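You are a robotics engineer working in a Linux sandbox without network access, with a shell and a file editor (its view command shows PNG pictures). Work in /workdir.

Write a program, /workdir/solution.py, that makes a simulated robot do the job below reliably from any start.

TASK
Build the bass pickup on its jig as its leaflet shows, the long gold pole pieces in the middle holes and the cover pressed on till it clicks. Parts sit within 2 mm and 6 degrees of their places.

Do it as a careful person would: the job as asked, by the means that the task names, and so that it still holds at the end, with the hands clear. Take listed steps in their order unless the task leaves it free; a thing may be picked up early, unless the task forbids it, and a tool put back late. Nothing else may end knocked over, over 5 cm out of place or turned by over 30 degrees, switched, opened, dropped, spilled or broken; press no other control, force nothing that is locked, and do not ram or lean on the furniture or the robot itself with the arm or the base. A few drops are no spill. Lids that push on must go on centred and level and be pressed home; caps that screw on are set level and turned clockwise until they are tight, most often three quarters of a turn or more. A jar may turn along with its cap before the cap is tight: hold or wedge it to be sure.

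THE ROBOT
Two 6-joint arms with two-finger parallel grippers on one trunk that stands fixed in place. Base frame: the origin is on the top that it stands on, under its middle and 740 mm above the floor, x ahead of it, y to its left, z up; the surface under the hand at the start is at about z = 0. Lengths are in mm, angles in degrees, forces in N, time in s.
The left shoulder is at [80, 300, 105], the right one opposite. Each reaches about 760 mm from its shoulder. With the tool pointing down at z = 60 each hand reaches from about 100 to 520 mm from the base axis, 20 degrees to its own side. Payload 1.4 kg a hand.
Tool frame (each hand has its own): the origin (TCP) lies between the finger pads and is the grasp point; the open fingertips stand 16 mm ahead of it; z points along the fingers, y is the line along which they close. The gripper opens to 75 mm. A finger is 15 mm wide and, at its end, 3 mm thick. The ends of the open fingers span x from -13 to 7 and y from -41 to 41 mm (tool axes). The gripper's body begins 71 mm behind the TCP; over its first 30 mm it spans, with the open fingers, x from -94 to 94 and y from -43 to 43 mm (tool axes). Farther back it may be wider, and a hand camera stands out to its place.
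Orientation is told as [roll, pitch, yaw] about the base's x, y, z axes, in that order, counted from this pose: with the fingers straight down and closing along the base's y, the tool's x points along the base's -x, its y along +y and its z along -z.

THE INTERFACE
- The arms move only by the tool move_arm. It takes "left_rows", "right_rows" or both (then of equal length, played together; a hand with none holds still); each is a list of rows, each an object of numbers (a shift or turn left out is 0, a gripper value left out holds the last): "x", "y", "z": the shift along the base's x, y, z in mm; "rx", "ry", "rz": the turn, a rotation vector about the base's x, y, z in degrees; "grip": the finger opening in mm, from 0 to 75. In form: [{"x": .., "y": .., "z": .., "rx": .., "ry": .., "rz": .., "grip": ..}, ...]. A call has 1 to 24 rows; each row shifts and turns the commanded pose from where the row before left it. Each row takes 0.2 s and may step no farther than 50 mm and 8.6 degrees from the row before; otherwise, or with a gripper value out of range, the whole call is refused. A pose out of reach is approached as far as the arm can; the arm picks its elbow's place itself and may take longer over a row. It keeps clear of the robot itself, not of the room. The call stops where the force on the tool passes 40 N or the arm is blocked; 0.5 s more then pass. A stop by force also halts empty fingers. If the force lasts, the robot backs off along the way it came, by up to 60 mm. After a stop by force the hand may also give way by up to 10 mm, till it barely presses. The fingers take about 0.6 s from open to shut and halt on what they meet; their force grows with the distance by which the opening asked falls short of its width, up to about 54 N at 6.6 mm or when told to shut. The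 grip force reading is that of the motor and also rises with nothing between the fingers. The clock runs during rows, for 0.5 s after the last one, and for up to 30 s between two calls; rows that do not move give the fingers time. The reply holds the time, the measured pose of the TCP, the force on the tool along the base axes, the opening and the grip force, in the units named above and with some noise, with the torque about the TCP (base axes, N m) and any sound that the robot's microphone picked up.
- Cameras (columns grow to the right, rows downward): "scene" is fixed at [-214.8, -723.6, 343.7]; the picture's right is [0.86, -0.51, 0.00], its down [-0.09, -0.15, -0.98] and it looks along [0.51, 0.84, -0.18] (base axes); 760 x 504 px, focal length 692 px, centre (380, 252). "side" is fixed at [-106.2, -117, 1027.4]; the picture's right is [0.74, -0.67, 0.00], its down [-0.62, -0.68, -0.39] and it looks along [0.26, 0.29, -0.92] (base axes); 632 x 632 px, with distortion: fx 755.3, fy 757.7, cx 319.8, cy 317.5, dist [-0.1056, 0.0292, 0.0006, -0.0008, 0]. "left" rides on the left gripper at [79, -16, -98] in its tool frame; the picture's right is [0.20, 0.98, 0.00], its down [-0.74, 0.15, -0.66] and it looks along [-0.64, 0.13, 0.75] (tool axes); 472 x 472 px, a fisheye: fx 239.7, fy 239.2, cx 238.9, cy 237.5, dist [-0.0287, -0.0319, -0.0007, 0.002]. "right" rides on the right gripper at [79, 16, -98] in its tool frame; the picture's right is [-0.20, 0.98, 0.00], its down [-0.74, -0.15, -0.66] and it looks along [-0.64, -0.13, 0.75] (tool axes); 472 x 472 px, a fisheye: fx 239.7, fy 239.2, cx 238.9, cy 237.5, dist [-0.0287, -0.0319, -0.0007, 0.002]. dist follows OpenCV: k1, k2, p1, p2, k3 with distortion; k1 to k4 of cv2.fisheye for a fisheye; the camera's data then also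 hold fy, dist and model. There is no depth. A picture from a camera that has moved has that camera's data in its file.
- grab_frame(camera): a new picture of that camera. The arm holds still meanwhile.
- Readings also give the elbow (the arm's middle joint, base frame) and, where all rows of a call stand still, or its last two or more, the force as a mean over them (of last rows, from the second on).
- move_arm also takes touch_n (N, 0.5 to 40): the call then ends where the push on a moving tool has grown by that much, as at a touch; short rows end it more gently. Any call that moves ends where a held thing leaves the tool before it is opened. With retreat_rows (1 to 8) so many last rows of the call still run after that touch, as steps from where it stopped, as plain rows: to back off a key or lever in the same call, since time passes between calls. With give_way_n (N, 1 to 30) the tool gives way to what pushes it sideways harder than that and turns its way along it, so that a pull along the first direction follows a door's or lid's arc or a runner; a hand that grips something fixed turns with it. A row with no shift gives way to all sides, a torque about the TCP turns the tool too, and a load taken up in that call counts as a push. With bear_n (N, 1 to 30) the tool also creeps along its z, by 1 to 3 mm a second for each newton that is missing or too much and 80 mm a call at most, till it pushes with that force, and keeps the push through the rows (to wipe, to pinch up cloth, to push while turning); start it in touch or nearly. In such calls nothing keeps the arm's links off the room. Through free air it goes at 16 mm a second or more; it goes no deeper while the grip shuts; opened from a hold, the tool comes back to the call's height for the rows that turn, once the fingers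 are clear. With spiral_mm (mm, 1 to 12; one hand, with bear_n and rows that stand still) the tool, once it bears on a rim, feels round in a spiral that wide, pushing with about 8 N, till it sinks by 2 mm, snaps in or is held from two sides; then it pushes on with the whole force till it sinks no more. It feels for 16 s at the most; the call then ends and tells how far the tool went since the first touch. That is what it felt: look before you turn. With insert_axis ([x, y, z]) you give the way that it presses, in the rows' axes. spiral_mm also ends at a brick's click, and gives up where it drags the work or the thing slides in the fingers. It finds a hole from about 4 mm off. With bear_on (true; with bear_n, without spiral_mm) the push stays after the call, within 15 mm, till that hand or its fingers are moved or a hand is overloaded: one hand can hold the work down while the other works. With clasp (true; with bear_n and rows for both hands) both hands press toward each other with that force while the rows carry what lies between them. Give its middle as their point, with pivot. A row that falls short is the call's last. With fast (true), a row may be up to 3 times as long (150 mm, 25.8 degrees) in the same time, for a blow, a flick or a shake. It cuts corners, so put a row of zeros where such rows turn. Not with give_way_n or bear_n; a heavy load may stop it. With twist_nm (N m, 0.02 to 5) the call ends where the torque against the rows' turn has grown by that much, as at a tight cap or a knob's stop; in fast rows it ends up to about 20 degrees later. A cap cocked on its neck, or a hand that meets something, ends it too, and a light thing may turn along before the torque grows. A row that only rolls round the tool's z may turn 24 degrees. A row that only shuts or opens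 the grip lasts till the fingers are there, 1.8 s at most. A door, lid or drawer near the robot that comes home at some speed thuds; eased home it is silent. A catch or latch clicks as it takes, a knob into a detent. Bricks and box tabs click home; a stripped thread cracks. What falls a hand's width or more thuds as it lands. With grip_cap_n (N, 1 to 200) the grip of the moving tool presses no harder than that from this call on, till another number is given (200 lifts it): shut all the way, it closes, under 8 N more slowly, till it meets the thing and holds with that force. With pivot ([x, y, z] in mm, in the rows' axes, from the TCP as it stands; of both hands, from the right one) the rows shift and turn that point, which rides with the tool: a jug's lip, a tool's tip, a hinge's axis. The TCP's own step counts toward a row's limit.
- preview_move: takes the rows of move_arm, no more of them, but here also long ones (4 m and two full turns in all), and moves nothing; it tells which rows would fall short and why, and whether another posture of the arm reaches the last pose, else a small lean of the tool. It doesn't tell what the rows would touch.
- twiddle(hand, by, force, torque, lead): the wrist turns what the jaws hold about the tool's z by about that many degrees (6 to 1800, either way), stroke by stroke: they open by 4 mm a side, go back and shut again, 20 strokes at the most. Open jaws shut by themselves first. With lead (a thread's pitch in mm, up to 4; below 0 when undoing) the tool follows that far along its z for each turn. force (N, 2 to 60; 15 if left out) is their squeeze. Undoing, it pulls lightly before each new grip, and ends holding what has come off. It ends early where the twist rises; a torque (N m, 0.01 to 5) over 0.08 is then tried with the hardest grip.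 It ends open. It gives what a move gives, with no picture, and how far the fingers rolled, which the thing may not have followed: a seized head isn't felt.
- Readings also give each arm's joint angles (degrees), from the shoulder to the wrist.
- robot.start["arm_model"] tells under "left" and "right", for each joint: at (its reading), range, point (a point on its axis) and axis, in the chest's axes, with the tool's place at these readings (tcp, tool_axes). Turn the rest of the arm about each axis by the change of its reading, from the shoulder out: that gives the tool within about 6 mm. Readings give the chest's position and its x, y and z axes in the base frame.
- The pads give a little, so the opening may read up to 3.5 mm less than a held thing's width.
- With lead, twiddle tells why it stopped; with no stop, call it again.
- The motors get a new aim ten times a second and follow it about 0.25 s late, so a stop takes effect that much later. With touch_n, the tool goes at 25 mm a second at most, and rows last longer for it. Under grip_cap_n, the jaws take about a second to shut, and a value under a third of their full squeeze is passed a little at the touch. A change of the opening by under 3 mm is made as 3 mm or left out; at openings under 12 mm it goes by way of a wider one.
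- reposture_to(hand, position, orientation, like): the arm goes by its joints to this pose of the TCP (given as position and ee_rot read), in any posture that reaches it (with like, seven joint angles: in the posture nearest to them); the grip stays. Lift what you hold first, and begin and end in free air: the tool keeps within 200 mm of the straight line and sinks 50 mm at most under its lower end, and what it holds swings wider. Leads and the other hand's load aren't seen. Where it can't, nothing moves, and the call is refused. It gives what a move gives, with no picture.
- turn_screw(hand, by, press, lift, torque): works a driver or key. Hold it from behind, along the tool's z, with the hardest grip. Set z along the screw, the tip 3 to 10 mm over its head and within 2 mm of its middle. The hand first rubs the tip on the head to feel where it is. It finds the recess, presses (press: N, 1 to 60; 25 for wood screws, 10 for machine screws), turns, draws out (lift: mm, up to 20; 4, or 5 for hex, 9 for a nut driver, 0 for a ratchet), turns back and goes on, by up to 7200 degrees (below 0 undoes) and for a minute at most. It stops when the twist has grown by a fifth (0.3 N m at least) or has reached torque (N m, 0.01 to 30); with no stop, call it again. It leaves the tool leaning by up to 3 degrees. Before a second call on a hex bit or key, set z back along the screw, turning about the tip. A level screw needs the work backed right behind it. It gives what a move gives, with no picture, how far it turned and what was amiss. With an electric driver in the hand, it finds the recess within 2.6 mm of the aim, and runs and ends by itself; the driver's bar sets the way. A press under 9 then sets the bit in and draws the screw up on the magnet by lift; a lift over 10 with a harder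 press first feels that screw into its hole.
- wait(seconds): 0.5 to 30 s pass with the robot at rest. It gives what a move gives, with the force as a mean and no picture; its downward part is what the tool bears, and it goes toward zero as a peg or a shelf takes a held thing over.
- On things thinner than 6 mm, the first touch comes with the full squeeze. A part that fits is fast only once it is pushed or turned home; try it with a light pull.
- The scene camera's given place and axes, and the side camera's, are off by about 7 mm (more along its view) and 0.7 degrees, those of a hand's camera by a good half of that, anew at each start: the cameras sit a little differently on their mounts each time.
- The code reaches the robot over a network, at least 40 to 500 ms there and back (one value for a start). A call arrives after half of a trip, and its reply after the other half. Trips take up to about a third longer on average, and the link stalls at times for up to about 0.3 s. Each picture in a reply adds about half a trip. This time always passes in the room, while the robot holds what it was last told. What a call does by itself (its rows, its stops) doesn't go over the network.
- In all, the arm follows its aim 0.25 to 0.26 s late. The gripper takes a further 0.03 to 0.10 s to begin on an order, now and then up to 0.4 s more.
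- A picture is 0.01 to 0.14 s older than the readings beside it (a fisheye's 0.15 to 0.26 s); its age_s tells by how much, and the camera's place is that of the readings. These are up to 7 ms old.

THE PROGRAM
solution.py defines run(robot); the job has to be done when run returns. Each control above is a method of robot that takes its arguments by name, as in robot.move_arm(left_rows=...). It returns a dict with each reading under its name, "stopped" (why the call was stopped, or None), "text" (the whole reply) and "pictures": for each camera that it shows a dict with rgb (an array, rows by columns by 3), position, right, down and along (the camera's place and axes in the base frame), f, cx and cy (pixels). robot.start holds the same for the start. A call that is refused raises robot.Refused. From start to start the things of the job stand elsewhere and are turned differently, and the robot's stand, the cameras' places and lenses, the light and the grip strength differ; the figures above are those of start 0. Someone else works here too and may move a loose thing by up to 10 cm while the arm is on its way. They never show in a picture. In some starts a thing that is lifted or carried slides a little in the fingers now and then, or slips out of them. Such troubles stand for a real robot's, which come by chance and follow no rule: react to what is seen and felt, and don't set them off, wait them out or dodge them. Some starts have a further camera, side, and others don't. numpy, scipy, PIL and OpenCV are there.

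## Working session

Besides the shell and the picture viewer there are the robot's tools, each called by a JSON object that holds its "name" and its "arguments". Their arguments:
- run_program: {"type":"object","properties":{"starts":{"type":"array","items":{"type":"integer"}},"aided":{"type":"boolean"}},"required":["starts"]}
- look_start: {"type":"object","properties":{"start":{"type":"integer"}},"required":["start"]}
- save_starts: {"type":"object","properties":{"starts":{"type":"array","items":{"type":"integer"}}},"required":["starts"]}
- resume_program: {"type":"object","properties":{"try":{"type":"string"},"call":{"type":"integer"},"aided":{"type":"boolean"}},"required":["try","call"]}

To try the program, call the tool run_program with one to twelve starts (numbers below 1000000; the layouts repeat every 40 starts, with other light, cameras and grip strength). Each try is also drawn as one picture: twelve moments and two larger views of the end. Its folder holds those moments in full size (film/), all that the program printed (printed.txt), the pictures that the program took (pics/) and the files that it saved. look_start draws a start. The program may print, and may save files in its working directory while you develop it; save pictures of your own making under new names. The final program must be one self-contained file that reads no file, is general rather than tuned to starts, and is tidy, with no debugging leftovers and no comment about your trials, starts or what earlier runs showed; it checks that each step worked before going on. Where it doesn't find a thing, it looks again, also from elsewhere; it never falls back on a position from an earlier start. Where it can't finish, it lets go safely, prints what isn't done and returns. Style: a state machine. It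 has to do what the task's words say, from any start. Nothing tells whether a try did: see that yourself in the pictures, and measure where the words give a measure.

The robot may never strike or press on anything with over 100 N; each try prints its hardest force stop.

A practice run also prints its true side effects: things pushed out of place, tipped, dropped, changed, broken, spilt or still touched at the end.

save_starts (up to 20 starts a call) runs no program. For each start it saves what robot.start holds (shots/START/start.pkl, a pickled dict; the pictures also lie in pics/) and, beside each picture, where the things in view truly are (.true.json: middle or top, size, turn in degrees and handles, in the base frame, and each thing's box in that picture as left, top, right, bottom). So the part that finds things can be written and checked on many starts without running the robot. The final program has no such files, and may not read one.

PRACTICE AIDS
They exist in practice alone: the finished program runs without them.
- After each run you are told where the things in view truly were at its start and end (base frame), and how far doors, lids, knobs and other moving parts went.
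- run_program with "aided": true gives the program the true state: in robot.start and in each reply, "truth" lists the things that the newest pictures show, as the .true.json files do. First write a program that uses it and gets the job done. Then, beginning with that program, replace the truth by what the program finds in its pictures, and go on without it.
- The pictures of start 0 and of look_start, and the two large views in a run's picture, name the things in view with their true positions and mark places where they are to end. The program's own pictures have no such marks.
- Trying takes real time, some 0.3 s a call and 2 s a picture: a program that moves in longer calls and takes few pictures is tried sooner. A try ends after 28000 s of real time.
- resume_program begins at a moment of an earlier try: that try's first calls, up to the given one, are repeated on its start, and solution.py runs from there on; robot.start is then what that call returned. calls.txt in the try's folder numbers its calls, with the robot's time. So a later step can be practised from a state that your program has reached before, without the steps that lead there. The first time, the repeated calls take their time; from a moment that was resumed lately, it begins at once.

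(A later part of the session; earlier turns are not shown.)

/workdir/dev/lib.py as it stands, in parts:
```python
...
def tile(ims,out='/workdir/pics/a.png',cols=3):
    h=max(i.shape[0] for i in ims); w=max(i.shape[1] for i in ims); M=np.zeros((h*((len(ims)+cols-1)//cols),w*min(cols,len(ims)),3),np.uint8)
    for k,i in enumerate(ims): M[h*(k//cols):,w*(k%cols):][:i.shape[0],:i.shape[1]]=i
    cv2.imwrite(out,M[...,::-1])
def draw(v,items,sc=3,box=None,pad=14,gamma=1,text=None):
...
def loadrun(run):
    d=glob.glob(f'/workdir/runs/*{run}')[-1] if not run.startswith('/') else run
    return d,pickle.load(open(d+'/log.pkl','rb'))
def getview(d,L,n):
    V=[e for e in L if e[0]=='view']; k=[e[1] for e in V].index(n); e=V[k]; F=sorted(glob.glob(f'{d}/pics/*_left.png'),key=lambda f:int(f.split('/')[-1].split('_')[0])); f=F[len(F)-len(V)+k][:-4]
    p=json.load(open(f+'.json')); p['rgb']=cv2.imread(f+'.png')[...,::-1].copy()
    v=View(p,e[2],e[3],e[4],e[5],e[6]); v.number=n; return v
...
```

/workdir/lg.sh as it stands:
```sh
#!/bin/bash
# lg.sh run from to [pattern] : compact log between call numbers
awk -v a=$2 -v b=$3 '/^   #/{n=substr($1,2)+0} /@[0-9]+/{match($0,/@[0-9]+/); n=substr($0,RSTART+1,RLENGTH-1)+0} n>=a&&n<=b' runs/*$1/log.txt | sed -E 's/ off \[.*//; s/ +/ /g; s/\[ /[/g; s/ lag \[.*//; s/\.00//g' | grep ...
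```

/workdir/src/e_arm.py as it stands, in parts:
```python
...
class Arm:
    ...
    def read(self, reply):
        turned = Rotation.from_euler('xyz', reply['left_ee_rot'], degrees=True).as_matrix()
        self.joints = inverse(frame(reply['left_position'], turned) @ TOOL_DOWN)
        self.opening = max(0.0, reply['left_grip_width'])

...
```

{"name": "run_program", "arguments": {"starts": [1,13]}}

```text
start 1: the program ran to its end; ended at 878 s after 377 calls; force stops 0; side effects: bp pole5 is still touched; picture: runs/013_start1/film.png
truly, at the start (base frame, mm): brass baseplate middle [212.0, 317.0, 17.0], turned 150.0 degrees; black coil middle [109.0, 20.0, 8.0], turned 84.0 degrees; cream coil middle [381.0, 241.0, 8.0], turned -79.0 degrees; short silver pole piece middle [339.0, -75.0, 16.0], turned -73.0 degrees; long gold pole piece middle [403.0, -11.0, 17.0], turned -73.0 degrees; long gold pole piece middle [288.0, -47.0, 17.0], turned -73.0 degrees; short silver pole piece middle [377.0, -63.0, 16.0], turned -73.0 degrees; short silver pole piece middle [365.0, -23.0, 16.0], turned -73.0 degrees; long gold pole piece middle [301.0, -87.0, 17.0], turned -73.0 degrees; long gold pole piece middle [415.0, -51.0, 17.0], turned -73.0 degrees; short silver pole piece middle [326.0, -35.0, 16.0], turned -73.0 degrees; blue pickup cover middle [380.0, 114.0, 9.0], turned -124.0 degrees; cream pickup ring middle [385.0, -292.0, 18.0], turned -90.0 degrees; ribbed parts board middle [430.0, -250.0, 7.0], turned -90.0 degrees; cream pickup ring middle [385.0, -208.0, 18.0], turned -90.0 degrees; white pickguard middle [481.0, -248.0, 16.0], turned -90.0 degrees
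truly, at the end (base frame, mm): brass baseplate middle [260.0, 110.0, 35.0], turned 90.0 degrees; black coil middle [248.0, 110.0, 39.0], turned 90.0 degrees; cream coil middle [280.0, 111.0, 39.0], turned -79.0 degrees; short silver pole piece middle [275.0, 139.0, 40.0], turned -7.0 degrees; long gold pole piece middle [404.0, -14.0, 17.0], turned -73.0 degrees; long gold pole piece middle [289.0, -50.0, 17.0], turned -73.0 degrees; short silver pole piece middle [248.0, 139.0, 40.0], turned -12.0 degrees; short silver pole piece middle [249.0, 82.0, 40.0], turned -122.0 degrees; long gold pole piece middle [272.0, 119.0, 58.0], turned -13.0 degrees; long gold pole piece middle [416.0, -54.0, 17.0], turned -73.0 degrees; short silver pole piece middle [285.0, 83.0, 40.0], turned -91.0 degrees; blue pickup cover middle [380.0, 114.0, 9.0], turned -124.0 degrees; cream pickup ring middle [385.0, -292.0, 18.0], turned -90.0 degrees; ribbed parts board middle [430.0, -250.0, 7.0], turned -90.0 degrees; cream pickup ring middle [385.0, -208.0, 18.0], turned -90.0 degrees; white pickguard middle [481.0, -248.0, 16.0], turned -90.0 degrees
Stopped because the gold pole did not go in.
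Not done: gold pole, gold pole, gold pole, gold pole, cover
built 7 calls 377 sim 878 real 898 clicks 0 ['5:silver pole did not go in', '7:gold pole did not go in', '7:gold pole did not go in', '7:gold pole did not go in', '7:gold pole did not go in', '7:gold pole did not go in']

start 13: the program ran to its end; ended at 616 s after 358 calls; force stops 0; side effects: none; picture: runs/013_start13/film.png
truly, at the start (base frame, mm): brass baseplate middle [176.0, 175.0, 7.0], turned 89.0 degrees; black coil middle [330.0, 498.0, 8.0], turned -12.0 degrees; cream coil middle [113.0, 424.0, 8.0], turned -3.0 degrees; short silver pole piece middle [322.0, 117.0, 16.0], turned -76.0 degrees; long gold pole piece middle [390.0, 176.0, 17.0], turned -76.0 degrees; long gold pole piece middle [274.0, 148.0, 17.0], turned -76.0 degrees; short silver pole piece middle [361.0, 126.0, 16.0], turned -76.0 degrees; short silver pole piece middle [351.0, 167.0, 16.0], turned -76.0 degrees; long gold pole piece middle [284.0, 107.0, 17.0], turned -76.0 degrees; long gold pole piece middle [400.0, 136.0, 17.0], turned -76.0 degrees; short silver pole piece middle [313.0, 158.0, 16.0], turned -76.0 degrees; blue pickup cover middle [395.0, 303.0, 9.0], turned -76.0 degrees; bass pickup leaflet middle [584.0, 293.0, 133.0], turned -93.0 degrees; pole piece holder middle [337.0, 142.0, 6.0], turned -76.0 degrees; cream pickup ring middle [385.0, -92.0, 18.0], turned -90.0 degrees; preamp battery middle [275.0, -125.0, 9.0], turned 0.0 degrees
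truly, at the end (base frame, mm): brass baseplate middle [260.0, 310.0, 35.0], turned -90.0 degrees; black coil middle [248.0, 310.0, 39.0], turned 90.0 degrees; cream coil middle [272.0, 309.0, 39.0], turned -90.0 degrees; short silver pole piece middle [271.0, 338.0, 40.0], turned -45.0 degrees; long gold pole piece middle [248.0, 300.0, 42.0], turned 0.0 degrees; long gold pole piece middle [271.0, 300.0, 42.0], turned -44.0 degrees; short silver pole piece middle [247.0, 338.0, 40.0], turned -44.0 degrees; short silver pole piece middle [247.0, 281.0, 40.0], turned -44.0 degrees; long gold pole piece middle [272.0, 319.0, 42.0], turned -32.0 degrees; long gold pole piece middle [247.0, 319.0, 42.0], turned 1.0 degrees; short silver pole piece middle [272.0, 281.0, 40.0], turned -45.0 degrees; blue pickup cover middle [260.0, 310.0, 40.0], turned 90.0 degrees; baseplate rest middle [235.0, 478.0, 8.0], turned -90.0 degrees; cream pickup ring middle [385.0, -92.0, 18.0], turned -90.0 degrees; pole piece holder middle [338.0, 141.0, 6.0], turned -76.0 degrees; preamp battery middle [275.0, -125.0, 9.0], turned 0.0 degrees
built 12 calls 358 sim 616 real 539 clicks 0 ['1:fingers did not get over the cream coil', '9:gold pole did not go in']
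```

```bash
cd /workdir && ./lg.sh 013_start13 335 360 'STATE [rcif]|error|#' | grep -v "STATE sight" | cut -c1-330; grep -n "spiral" runs/013_start13/log.txt | cut -c1-420;  grep -n "bear_n': 25" runs/013_start13/log.txt | cut -c1-420; grep -c "align error" runs/013_start13/log.txt; grep "insert error\|check error" runs/013_start13/log.txt; echo; grep "insert error\|check error\|spiral" runs/013_start1/log.txt | head -24 | cut -c1-330
```

```text
 #335 t579 move n8 [397.5, 299.7, 23.9] F [0.5, 1.4, 3.2] g 64.5 0.1 
 #336 t580 move n2 [397.4, 299.8, 23.8] F [0.4, 1.5, 4.8] g 51.7 56.1 
 #338 t582 move n7 [393.9, 300.0, 35.3] F [0.1, 1.3, -4.9] g 51.7 56.0 
 #339 t584 move n7 [389.7, 299.4, 95.7] F [0.0, 1.5, -3.9] g 51.7 55.9 
 #341 t590 move n24 [264.2, 321.4, 86.8] F [5.2, 1.1, 2.0] g 51.7 55.9 
 #342 t592 move n10 [259.4, 315.3, 82.5] F [-1.2, 1.9, 2.7] g 51.7 55.7 
 >align error [1.10 -0.88 5.26 1.04 -0.39 8.56 2.71]
 #344 t596 move n11 [258.7, 313.9, 75.7] F [-1.1, 1.6, 2.8] g 51.7 55.3 
 >align error [0.94 -1.14 -0.49 0.94 -1.19 -0.93 0.28]
 #346 t599 move n11 [258.7, 316.1, 76.8] F [0.0, 2.1, 3.1] g 51.7 55.7 
 >align error [-1.02 -0.94 0.25 -1.02 -0.86 0.45 0.13]
 #348 t602 move n11 [259.5, 315.3, 76.2] F [-0.7, 2.4, 3.2] g 51.7 56.0 
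 >align error [-0.31 -0.16 0.09 -0.31 -0.53 -0.24 0.21]
STATE insert 11
 #350 t605 move n12 [260.6, 314.8, 57.1] F [-0.7, 1.4, 7.5] g 51.7 56.1 
 >insert error [0.09 0.50 1.83 0.09 0.40 1.44]
STATE release 11
 #352 t609 move n12 {'bear_n': 25, 'insert_axis': [0, 0, -1]} [258.0, 314.2, 52.5] F [-1.0, 3.6, 28.1] g 51.7 55.7 heard: snap
 #354 t610 move n2 [256.8, 313.5, 32.1] F [-0.8, 1.8, 6.1] g 61.5 0.0 
 #355 t612 move n8 [253.3, 312.4, 73.3] F [0.5, 0.4, -4.9] g 61.6 0.1 
 #356 t613 move n2 [252.9, 312.2, 73.4] F [1.1, 1.3, -5.1] g 74.6 0.1 
STATE check 11
 >check error [0.06 -0.11 0.71 -0.32 -0.42 -0.18]
STATE finish 12
 #358 t616 move n10 [245.0, 309.4, 149.7] F [0.4, 2.6, -3.6] g 74.6 0.1 
673:   #283 t494 move n12 {'bear_n': 8, 'insert_axis': [0, 0, -1], 'spiral_mm': 3} [246.8, 320.2, 78.1] F [-1.1, -2.0, 9.4] g 7.8 56.3  the left tool went since the first touch: [-0.2, 0.3, -0.3]
842:   #352 t609 move n12 {'bear_n': 25, 'insert_axis': [0, 0, -1]} [258.0, 314.2, 52.5] F [-1.0, 3.6, 28.1] g 51.7 55.7  heard: snap
51
    >insert error [ 0.31 -0.21  0.52  0.31  0.02  0.48]
    >check error [ 0.25 -0.10  0.19 -0.56 -0.10  0.01]
    >insert error [ 0.27  0.20 -0.06  0.27  0.17  0.34]
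    >check error [ 0.11  0.15 -0.26 -0.37 -0.01  0.00]
    >insert error [ 0.06  0.45  6.69  0.06  0.56  6.92]
    >check error [-0.00  0.21  0.42 -0.29 -0.21 -0.04]
    >insert error [-0.11 -0.07  6.17 -0.11 -0.07  6.17]
    >check error [ 0.05  0.01 -0.59 -0.00  0.02 -0.00]
    >insert error [ 0.30 -0.03  5.45  0.30 -0.03  5.45]
    >check error [ 0.01  0.00 -0.31 -0.00  0.00 -0.00]
    >insert error [-0.26 -0.07  4.67 -0.26 -0.07  4.67]
    >check error [ 0.01 -0.01 -1.43  0.00  0.00 -0.00]
    >insert error [ 0.15 -0.02  5.40  0.15 -0.02  5.40]
    >check error [ 0.00 -0.01 -1.24 -0.00  0.00 -0.00]
    >insert error [ 0.31 -0.05  6.64  0.31 -0.05  6.64]
    >check error [ 0.00  0.00  0.17 -0.01  0.00 -0.00]
    >insert error [ 0.01 -0.15  5.41  0.01 -0.15  5.41]
    >check error [ 0.00  0.00  0.11 -0.01 -0.00 -0.00]
    >insert error [-1.33 -0.45 15.62 -1.33 -0.45 15.62]
    >insert error [-1.49 -0.09 15.38 -1.49 -0.09 15.38]
    >insert error [ 0.76 -0.03  5.48  0.76 -0.03  5.48]
    >check error [ 0.02 -0.01 -1.06 -0.00  0.01 -0.00]
    >insert error [ 0.12  0.00  5.59  0.12  0.00  5.59]
    >check error [ 0.00  0.00 -0.50  0.00  0.00  0.00]
    >insert error [ 0.09  0.50  1.83  0.09  0.40  1.44]
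    >check error [ 0.06 -0.11  0.71 -0.32 -0.42 -0.18]

    >insert error [ 0.31  0.32 -0.15  0.31  0.16  0.45]
    >check error [-0.24 -0.14  0.23  0.01  0.15 -0.03]
    >insert error [ 0.31  0.45  0.18  0.30  0.38  0.30]
    >check error [-0.10 -0.31 -0.08  0.36 -0.17 -0.01]
    >insert error [ 0.76  0.20  6.83  0.76  0.29  7.18]
    >check error [-0.30 -0.12  0.20  0.68 -0.09  0.14]
    >insert error [ 0.45 -0.09  6.29  0.45 -0.09  6.29]
    >check error [ 0.03 -0.00 -0.42  0.00  0.01  0.00]
    >insert error [-0.65 -1.25 15.27 -0.65 -1.25 15.27]
   #136 t279 move n12 {'bear_n': 8, 'insert_axis': [0, 0, -1], 'spiral_mm': 3} [274.4, 90.5, 63.4] F [0.5, -0.3, 3.1] g 8.1 58.7 stopped in row 12 (left hand): it sank and bears again, or is held from two sides; the commanded pose is now the measured one the left tool went since the first touch: [2.5, -0.2, -13.1] | stopped in r
    >insert error [-0.14  0.57  2.24 -0.14  0.57  2.24]
    >check error [-0.01  0.01 -0.46 -0.00 -0.00 -0.00]
    >insert error [-1.55  0.53 15.70 -1.55  0.53 15.70]
   #168 t358 move n12 {'bear_n': 8, 'insert_axis': [0, 0, -1], 'spiral_mm': 3} [245.1, 144.8, 67.5] F [-0.6, -1.4, 8.4] g 8.1 58.8  the left tool went since the first touch: [0.0, -0.2, 0.0]
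    >insert error [-0.72 -0.02 15.65 -0.72 -0.02 15.65]
    >insert error [  0.45   0.02  10.02   0.45   0.02  10.02]
    >check error [-0.06 -0.01 -1.16  0.01 -0.03  0.00]
    >insert error [ 0.53 -0.04  5.68  0.53 -0.04  5.68]
    >check error [-0.02  0.01 -1.38 -0.01 -0.00 -0.00]
    >insert error [-0.42 -0.38 15.90 -0.42 -0.38 15.90]
   #238 t507 move n12 {'bear_n': 8, 'insert_axis': [0, 0, -1], 'spiral_mm': 3} [275.0, 125.6, 78.4] F [-1.2, -2.0, 7.7] g 8.1 58.5  the left tool went since the first touch: [0.0, -0.3, 0.0]
    >insert error [ 0.13 -0.90 16.05  0.13 -0.90 16.05]
    >insert error [-0.28 -0.90 16.06 -0.28 -0.90 16.06]
   #254 t551 move n12 {'bear_n': 8, 'insert_axis': [0, 0, -1], 'spiral_mm': 3} [275.2, 125.6, 78.5] F [-0.6, -2.0, 8.8] g 8.1 59.0  the left tool went since the first touch: [0.0, -0.2, 0.1]
```

View /workdir/runs/013_start13/film.png

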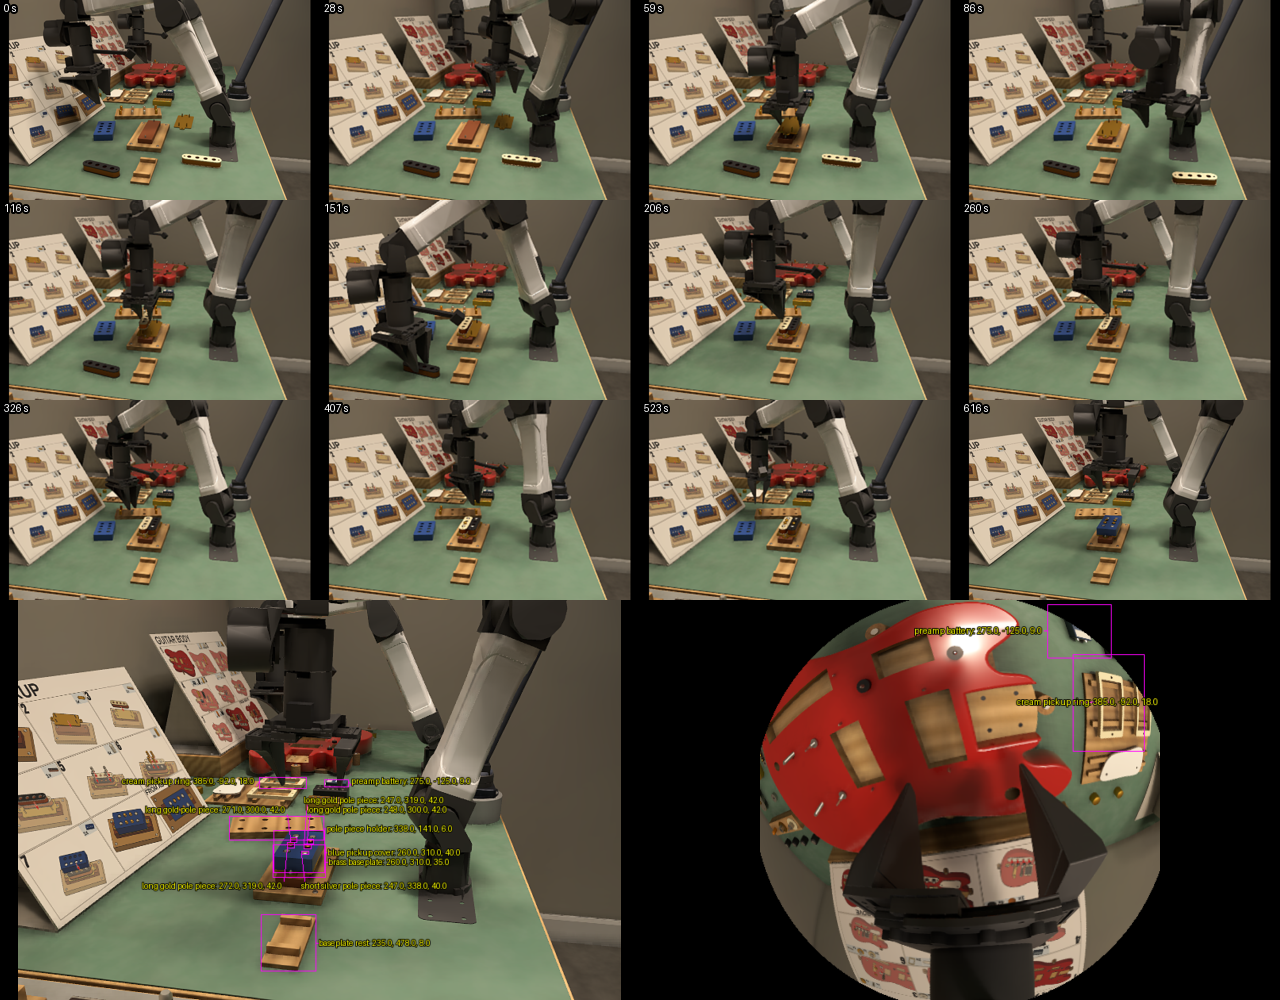

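```bash
cd /workdir && ./lg.sh 013_start1 128 142 'STATE [rcif]|error|#|sight_jig' | cut -c1-130; python - <<'EOF'
exec(open('/workdir/dev/lib.py').read())
d,L=loadrun('013_start1'); V=[e[1] for e in L if e[0]=='view']
N=[e[1] for e in L if e[0]=='fit' and e[2]=='check']; print(N)
ims=[]
for n in sorted(N[2:]+[135,137,167,237,253]):
    v=getview(d,L,n); ims.append(draw(v,[],1.7,np.array([110,80,370,330]),gamma=.75,text=str(n)))
tile(ims,cols=4)
EOF
```

```text
 #128 t258 move n5 [329.8, -33.5, 98.1] F [2.8, -2.4, -1.6] g 8.1 58.7 
 #130 t262 move n18 [273.9, 87.5, 89.2] F [0.4, 0.9, 2.9] g 8.1 59.0 
 fit@131 sight_jig d [-1.35 0.41 -0.26 0.17 0.16 -0.13] sup 0.91 col 0.83 seen 0.94
 fit@131 sight_jig d [-0.06 -0.01 0 -0 -0 -0.01] sup 0.99 col 0.88 seen 0.63
 >align error [2.10 1.54 9.08 2.10 1.54 9.08 0.44]
 #132 t266 move n13 [272.2, 89.2, 79.2] F [1.1, 0.8, 3.0] g 8.1 59.0 
 fit@133 sight_jig d [-0.66 0.17 0.10 -0.01 0.11 -0.08] sup 0.91 col 0.80 seen 0.89
 fit@133 sight_jig d [-0.01 0.02 0 -0 -0 0.05] sup 0.99 col 0.73 seen 0.51
 >align error [0.22 -0.30 -1.23 0.22 -0.30 -1.23 0.18]
STATE insert 4
 #134 t269 move n8 [271.2, 89.7, 76.2] F [2.7, -2.6, 13.3] g 8.1 58.7 
 fit@135 sight_jig d [-0.06 0.20 -0.24 0.05 -0.01 -0.01] sup 0.94 col 0.78 seen 0.87
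 fit@135 sight_jig d [0.01 0.02 0 0 -0 -0.02] sup 1 col 0.62 seen 0.49
 >insert error [-0.65 -1.25 15.27 -0.65 -1.25 15.27]
 #136 t279 move n12 {'bear_n': 8, 'insert_axis': [0, 0, -1], 'spiral_mm': 3} [274.4, 90.5, 63.4] F [0.5, -0.3, 3.1] g 8.1 58.7 sto
 fit@137 sight_jig d [-0.92 0.72 0.17 -0.52 -0.08 0.22] sup 0.78 col 0.73 seen 0.86
 fit@137 sight_jig d [-0.44 0.58 0 -0 -0 0.12] sup 1 col 0.43 seen 0.49
 >insert error [-0.14 0.57 2.24 -0.14 0.57 2.24]
STATE release 4
 #138 t281 move n2 [274.5, 90.4, 63.8] F [0.1, -0.1, 1.2] g 18.1 0.0 
 #139 t283 move n5 [276.2, 89.5, 89.6] F [-0.3, -0.3, -4.4] g 18.1 0.1 
 #140 t285 move n2 [276.5, 89.0, 89.3] F [1.3, -1.5, -0.1] g 74.8 0.0 
STATE check 4
 fit@141 sight_jig d [-0.71 1.04 0.09 -0.15 -0.23 0.23] sup 0.93 col 0.84 seen 0.95
 fit@141 sight_jig d [-0.03 -0.01 -0 -0 0 -0.05] sup 1 col 0.91 seen 0.65
 >check error [-0.01 0.01 -0.46 -0 -0 -0]
STATE inspect 5
 #142 t291 move n24 [352.4, -42.4, 106.9] F [0.1, 0.7, 2.4] g 74.8 0.0 
[37, 60, 86, 114, 141, 185, 216]
```

View /workdir/pics/a.png

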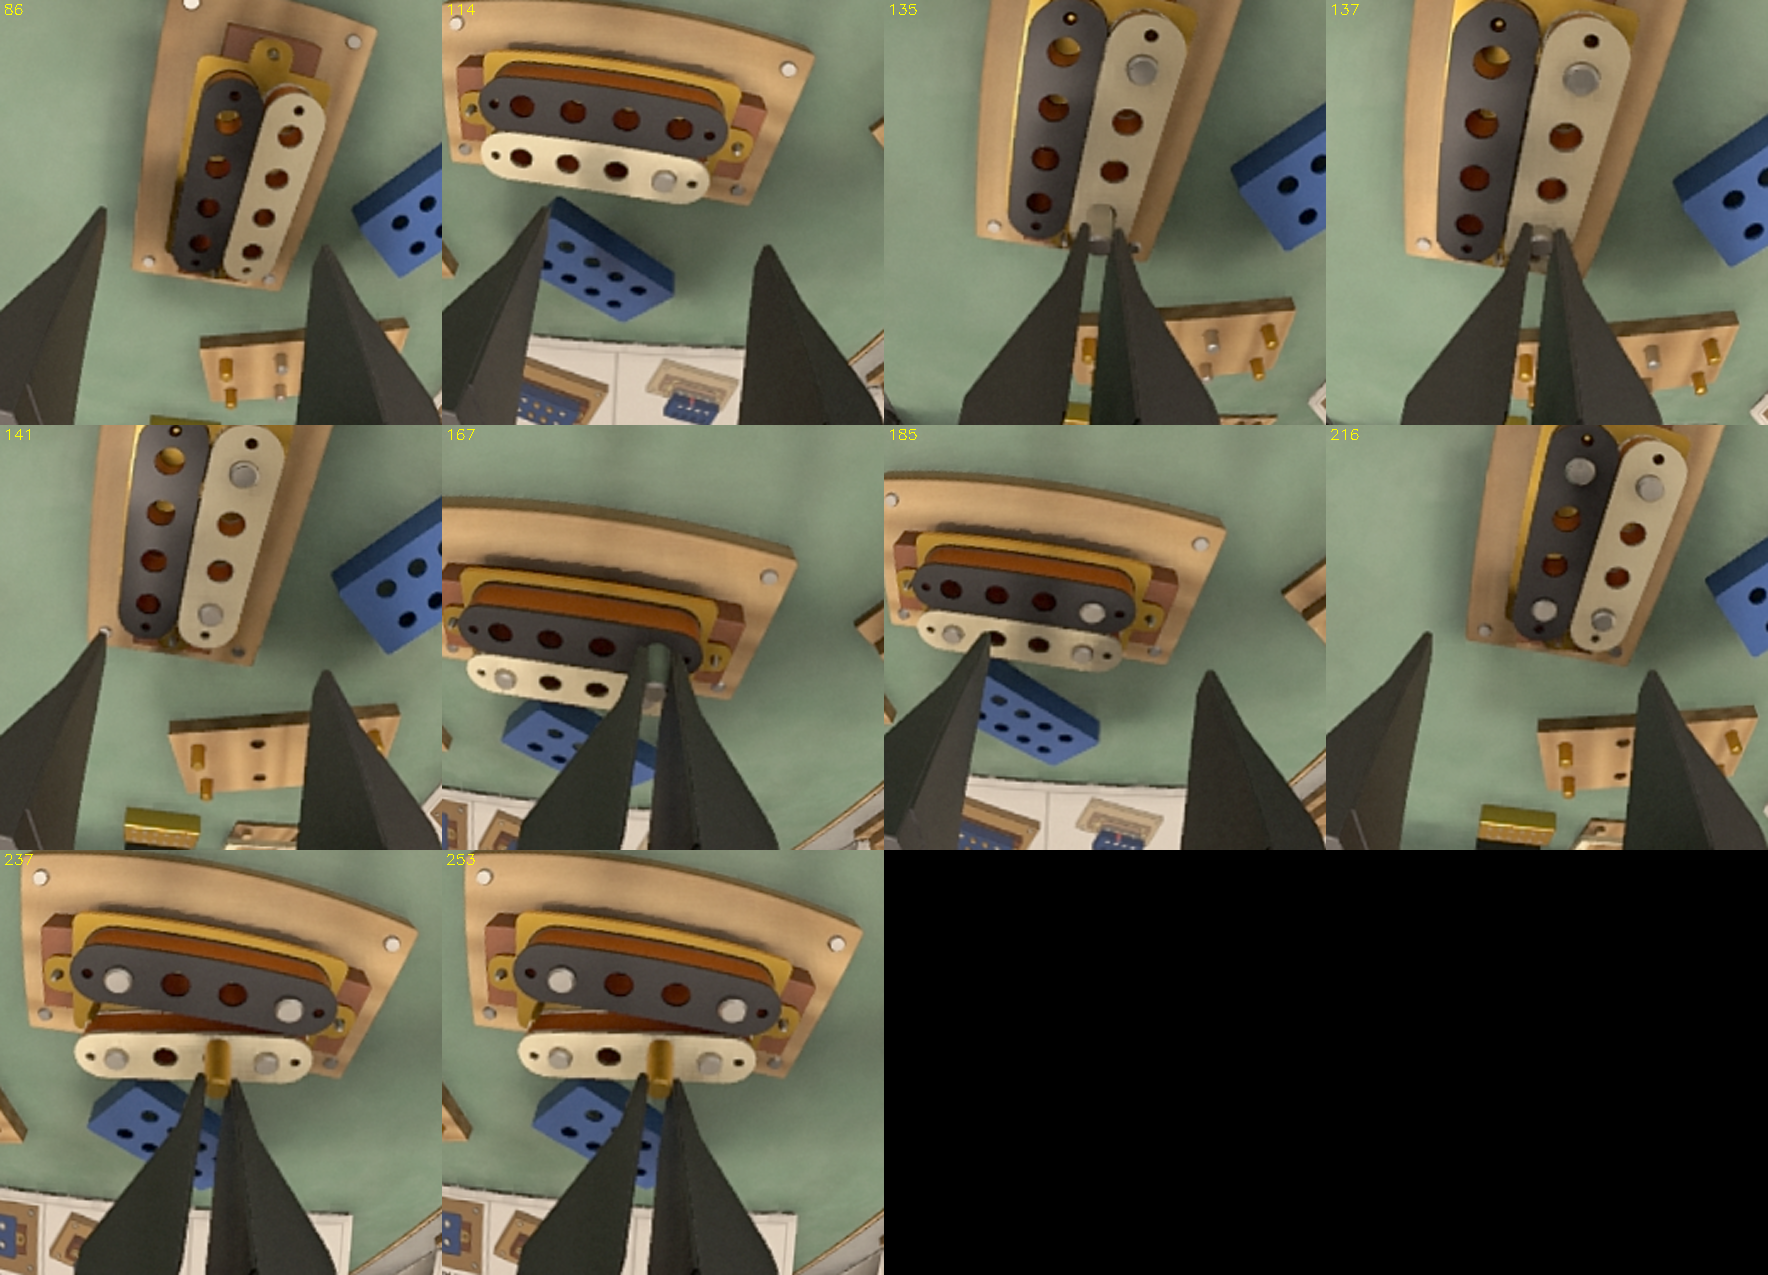

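```bash
cd /workdir && ./lg.sh 013_start1 208 237 'STATE [rcifat]|error|#|sight_jig' | cut -c1-150; python - <<'EOF'
exec(open('/workdir/dev/lib.py').read())
d,L=loadrun('013_start1'); V=[e[1] for e in L if e[0]=='view']
ims=[]
for n in [n for n in V if 215<n<237][:12]:
    v=getview(d,L,n); ims.append(draw(v,[],.9,np.array([0,0,472,420]),gamma=.75,text=str(n)))
tile(ims,cols=4)
EOF
```

```text
 fit@208 sight_jig d [0.56 -0.22 0.14 0.09 0.43 -0.13] sup 0.84 col 0.90 seen 0.90
 fit@208 sight_jig d [0.02 -0.04 0 0 -0 0] sup 0.79 col 1 seen 0.76
 >align error [0.10 1.06 0.12 0.10 1.06 0.12 0.10]
 #209 t437 move n13 [249.1, 86.2, 78.0] F [1.9, 0.4, 3.1] g 8.1 58.7 
 fit@210 sight_jig d [0.59 -0.35 -0.19 -0.05 0.27 -0.03] sup 0.85 col 0.91 seen 0.90
 fit@210 sight_jig d [-0.03 -0.01 0 0 -0 -0.01] sup 0.71 col 1 seen 0.75
 >align error [0.48 -0.34 -0.13 0.48 -0.34 -0.13 0.06]
STATE insert 6
 #211 t440 move n8 [249.5, 85.9, 64.5] F [-0.3, 1.4, 3.4] g 8.1 58.6 
 fit@212 sight_jig d [0.88 -0.05 0.07 -0.04 0.21 0.02] sup 0.84 col 0.89 seen 0.88
 fit@212 sight_jig d [0.06 -0.01 0 -0 -0 -0.03] sup 0.68 col 1 seen 0.69
 >insert error [0.53 -0.04 5.68 0.53 -0.04 5.68]
STATE release 6
 #213 t441 move n2 [249.6, 86.1, 63.7] F [-0.9, 2.2, 3.0] g 18.1 0.0 
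 #214 t443 move n6 [249.8, 86.3, 93.2] F [2.1, -0.3, -3.6] g 18.1 0.0 
 #215 t445 move n2 [250.1, 86.2, 92.8] F [0.4, -1.0, 0.7] g 75.1 0.0 
STATE check 6
 fit@216 sight_jig d [-0.02 0.12 0.65 -0.15 0.09 0] sup 0.86 col 0.94 seen 0.98
 fit@216 sight_jig d [0.03 -0.03 0 0 -0 0.01] sup 0.70 col 1 seen 0.83
 >check error [-0.02 0.01 -1.38 -0.01 -0 -0]
STATE inspect 7
 #217 t452 move n24 [355.6, -42.7, 97.2] F [-5.0, 7.3, -1.4] g 75.1 0.0 
 #218 t453 move n2 [355.0, -43.1, 97.4] F [-6.0, 8.5, -2.5] g 75.1 0.1 
STATE approach 7
 #220 t459 move n20 [300.9, -76.9, 70.1] F [0.5, 2.7, 1.6] g 22.4 0.1 
 >approach error [-1.67 -1.16 16.66 0.03 -1.77 -0.17]
 #222 t464 move n19 [301.9, -82.1, 54.1] F [-0.9, 3.1, 1.3] g 22.4 0.1 
 >approach error [1.07 0.80 -0.09 0.21 -0.42 -0.17]
STATE take 7
 #224 t467 move n7 [302.9, -84.3, 41.3] F [0.3, 0.9, 3.1] g 22.4 0.0 
 #225 t468 move n2 [302.9, -84.3, 41.1] F [-2.2, 3.6, 3.7] g 8.1 59.2 
 #227 t471 move n8 [304.1, -85.1, 58.4] F [1.9, 0.3, -3.5] g 8.1 58.9 
STATE align 7
 #228 t472 move n5 [302.2, -82.4, 100.4] F [1.4, 0.9, -3.3] g 8.1 59.4 
 #230 t478 move n24 [281.8, 122.0, 97.0] F [-0.1, 1.4, 3.8] g 8.1 58.9 
 fit@231 sight_jig d [-1.01 -1.04 -2.23 -0.22 -0.21 -0.03] sup 0.69 col 0.90 seen 1
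 fit@231 sight_jig d [0.11 0.09 -0 -0 -0 -0.03] sup 0.34 col 0.70 seen 0.64
 >align error [6.29 -3.75 15.10 6.29 -3.75 15.10 1.44]
 #232 t482 move n13 [275.6, 124.2, 82.1] F [0.3, 0.8, 3.1] g 8.1 58.9 
 fit@233 sight_jig d [-0.26 -0.44 -0.74 -0.31 -0.31 0.01] sup 0.73 col 0.90 seen 0.98
 fit@233 sight_jig d [0.15 -0.09 -0 0 0 -0.13] sup 0.33 col 0.70 seen 0.56
 >align error [0.71 -1 -0.20 0.71 -1 -0.20 0.03]
 #234 t487 move n13 [274.7, 125.4, 82.3] F [0.8, 1.1, 2.5] g 8.1 58.8 
 fit@235 sight_jig d [-0.16 0.28 -0.21 -0.10 -0.24 -0.03] sup 0.74 col 0.90 seen 0.98
 fit@235 sight_jig d [0.35 -0.04 -0 0 0 -0.15] sup 0.41 col 0.70 seen 0.54
 >align error [-0.20 0.45 -0.33 -0.20 0.45 -0.33 0.22]
STATE insert 7
 #236 t490 move n8 [274.1, 124.5, 78.5] F [2.6, -1.3, 15.8] g 8.1 59.0 
 fit@237 sight_jig d [-0.12 0.01 -0.67 -0.08 -0.19 -0] sup 0.76 col 0.90 seen 0.97
 fit@237 sight_jig d [0.26 0.06 -0 -0 0 -0.09] sup 0.42 col 0.69 seen 0.51
 >insert error [-0.42 -0.38 15.90 -0.42 -0.38 15.90]
```

View /workdir/pics/a.png

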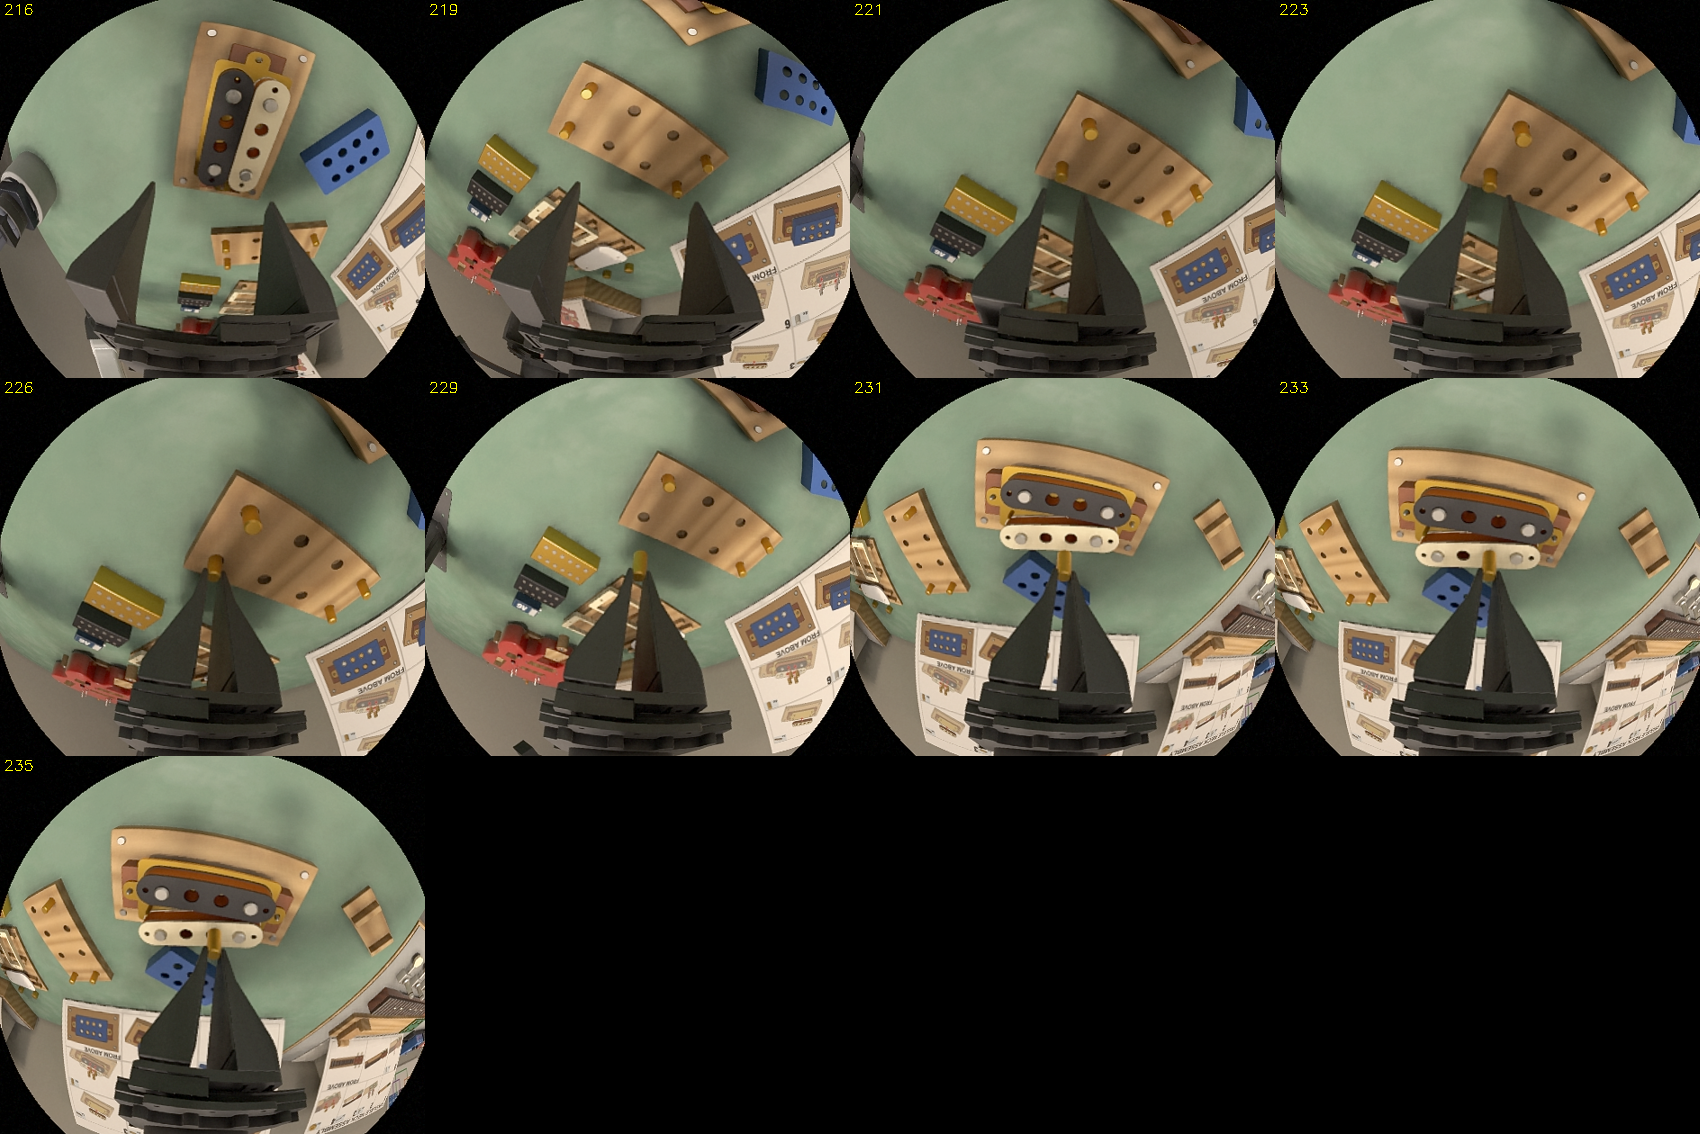

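```bash
cd /workdir && cp solution.py dev/last_solution.py && cat > solution.py <<'EOF'
def run(robot):
    robot.grab_frame(camera='side'); robot.grab_frame(camera='scene')
EOF
awk '/#217 |#218 |#220 |#230 /{print; getline; print}' runs/013_start1/log.txt | cut -c1-220
```

```text
   #217 t452 move n24  [355.6, -42.7, 97.2] F [-5.0, 7.3, -1.4] g 75.1 0.0  
   #218 t453 move n2  [355.0, -43.1, 97.4] F [-6.0, 8.5, -2.5] g 75.1 0.1  
   #220 t459 move n20  [300.9, -76.9, 70.1] F [0.5, 2.7, 1.6] g 22.4 0.1  
     arrive q [ 57.00  46.00  52.00  73.00  89.00   1.00] miss [-0.02  0.88 -2.74  3.32  0.01 -0.16] bias [-0.37  1.23 -6.47  2.64 -2.09 -0.49]
   #230 t478 move n24  [281.8, 122.0, 97.0] F [-0.1, 1.4, 3.8] g 8.1 58.9  
     arrive q [  37.00    4.00  107.00   63.00   95.00   38.00] miss [-1.41  1.23 -2.38  1.17 -1.89 -1.09] bias [ 0.87 -0.72 -2.77  0.57 -0.38  0.60]
```

{"name": "resume_program", "arguments": {"try": "013_start1", "call": 229}}

```text
start 1: the program ran to its end; ended at 473 s after 2 calls; force stops 0; side effects: bp pole5 is still touched; picture: runs/014_start1/film.png
truly, at the start (base frame, mm): brass baseplate middle [212.0, 317.0, 17.0], turned 150.0 degrees; black coil middle [109.0, 20.0, 8.0], turned 84.0 degrees; cream coil middle [381.0, 241.0, 8.0], turned -79.0 degrees; short silver pole piece middle [339.0, -75.0, 16.0], turned -73.0 degrees; long gold pole piece middle [403.0, -11.0, 17.0], turned -73.0 degrees; long gold pole piece middle [288.0, -47.0, 17.0], turned -73.0 degrees; short silver pole piece middle [377.0, -63.0, 16.0], turned -73.0 degrees; short silver pole piece middle [365.0, -23.0, 16.0], turned -73.0 degrees; long gold pole piece middle [301.0, -87.0, 17.0], turned -73.0 degrees; long gold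 pole piece middle [415.0, -51.0, 17.0], turned -73.0 degrees; short silver pole piece middle [326.0, -35.0, 16.0], turned -73.0 degrees; blue pickup cover middle [380.0, 114.0, 9.0], turned -124.0 degrees; cream pickup ring middle [385.0, -292.0, 18.0], turned -90.0 degrees; ribbed parts board middle [430.0, -250.0, 7.0], turned -90.0 degrees; cream pickup ring middle [385.0, -208.0, 18.0], turned -90.0 degrees; white pickguard middle [481.0, -248.0, 16.0], turned -90.0 degrees
truly, at the end (base frame, mm): brass baseplate middle [260.0, 110.0, 35.0], turned 90.0 degrees; black coil middle [248.0, 109.0, 39.0], turned 90.0 degrees; cream coil middle [272.0, 109.0, 39.0], turned -90.0 degrees; short silver pole piece middle [272.0, 138.0, 40.0], turned -14.0 degrees; long gold pole piece middle [404.0, -14.0, 17.0], turned -73.0 degrees; long gold pole piece middle [289.0, -50.0, 17.0], turned -73.0 degrees; short silver pole piece middle [248.0, 138.0, 40.0], turned -12.0 degrees; short silver pole piece middle [248.0, 81.0, 40.0], turned -121.0 degrees; long gold pole piece middle [299.0, -89.0, 75.0], turned -72.0 degrees; long gold pole piece middle [416.0, -54.0, 17.0], turned -73.0 degrees; short silver pole piece middle [272.0, 81.0, 40.0], turned -104.0 degrees; blue pickup cover middle [380.0, 114.0, 9.0], turned -124.0 degrees; cream pickup ring middle [385.0, -292.0, 18.0], turned -90.0 degrees; pole piece holder middle [353.0, -52.0, 6.0], turned -72.0 degrees; gold pickup middle [275.0, -185.0, 10.0], turned -90.0 degrees; ribbed parts board middle [430.0, -250.0, 7.0], turned -90.0 degrees
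```

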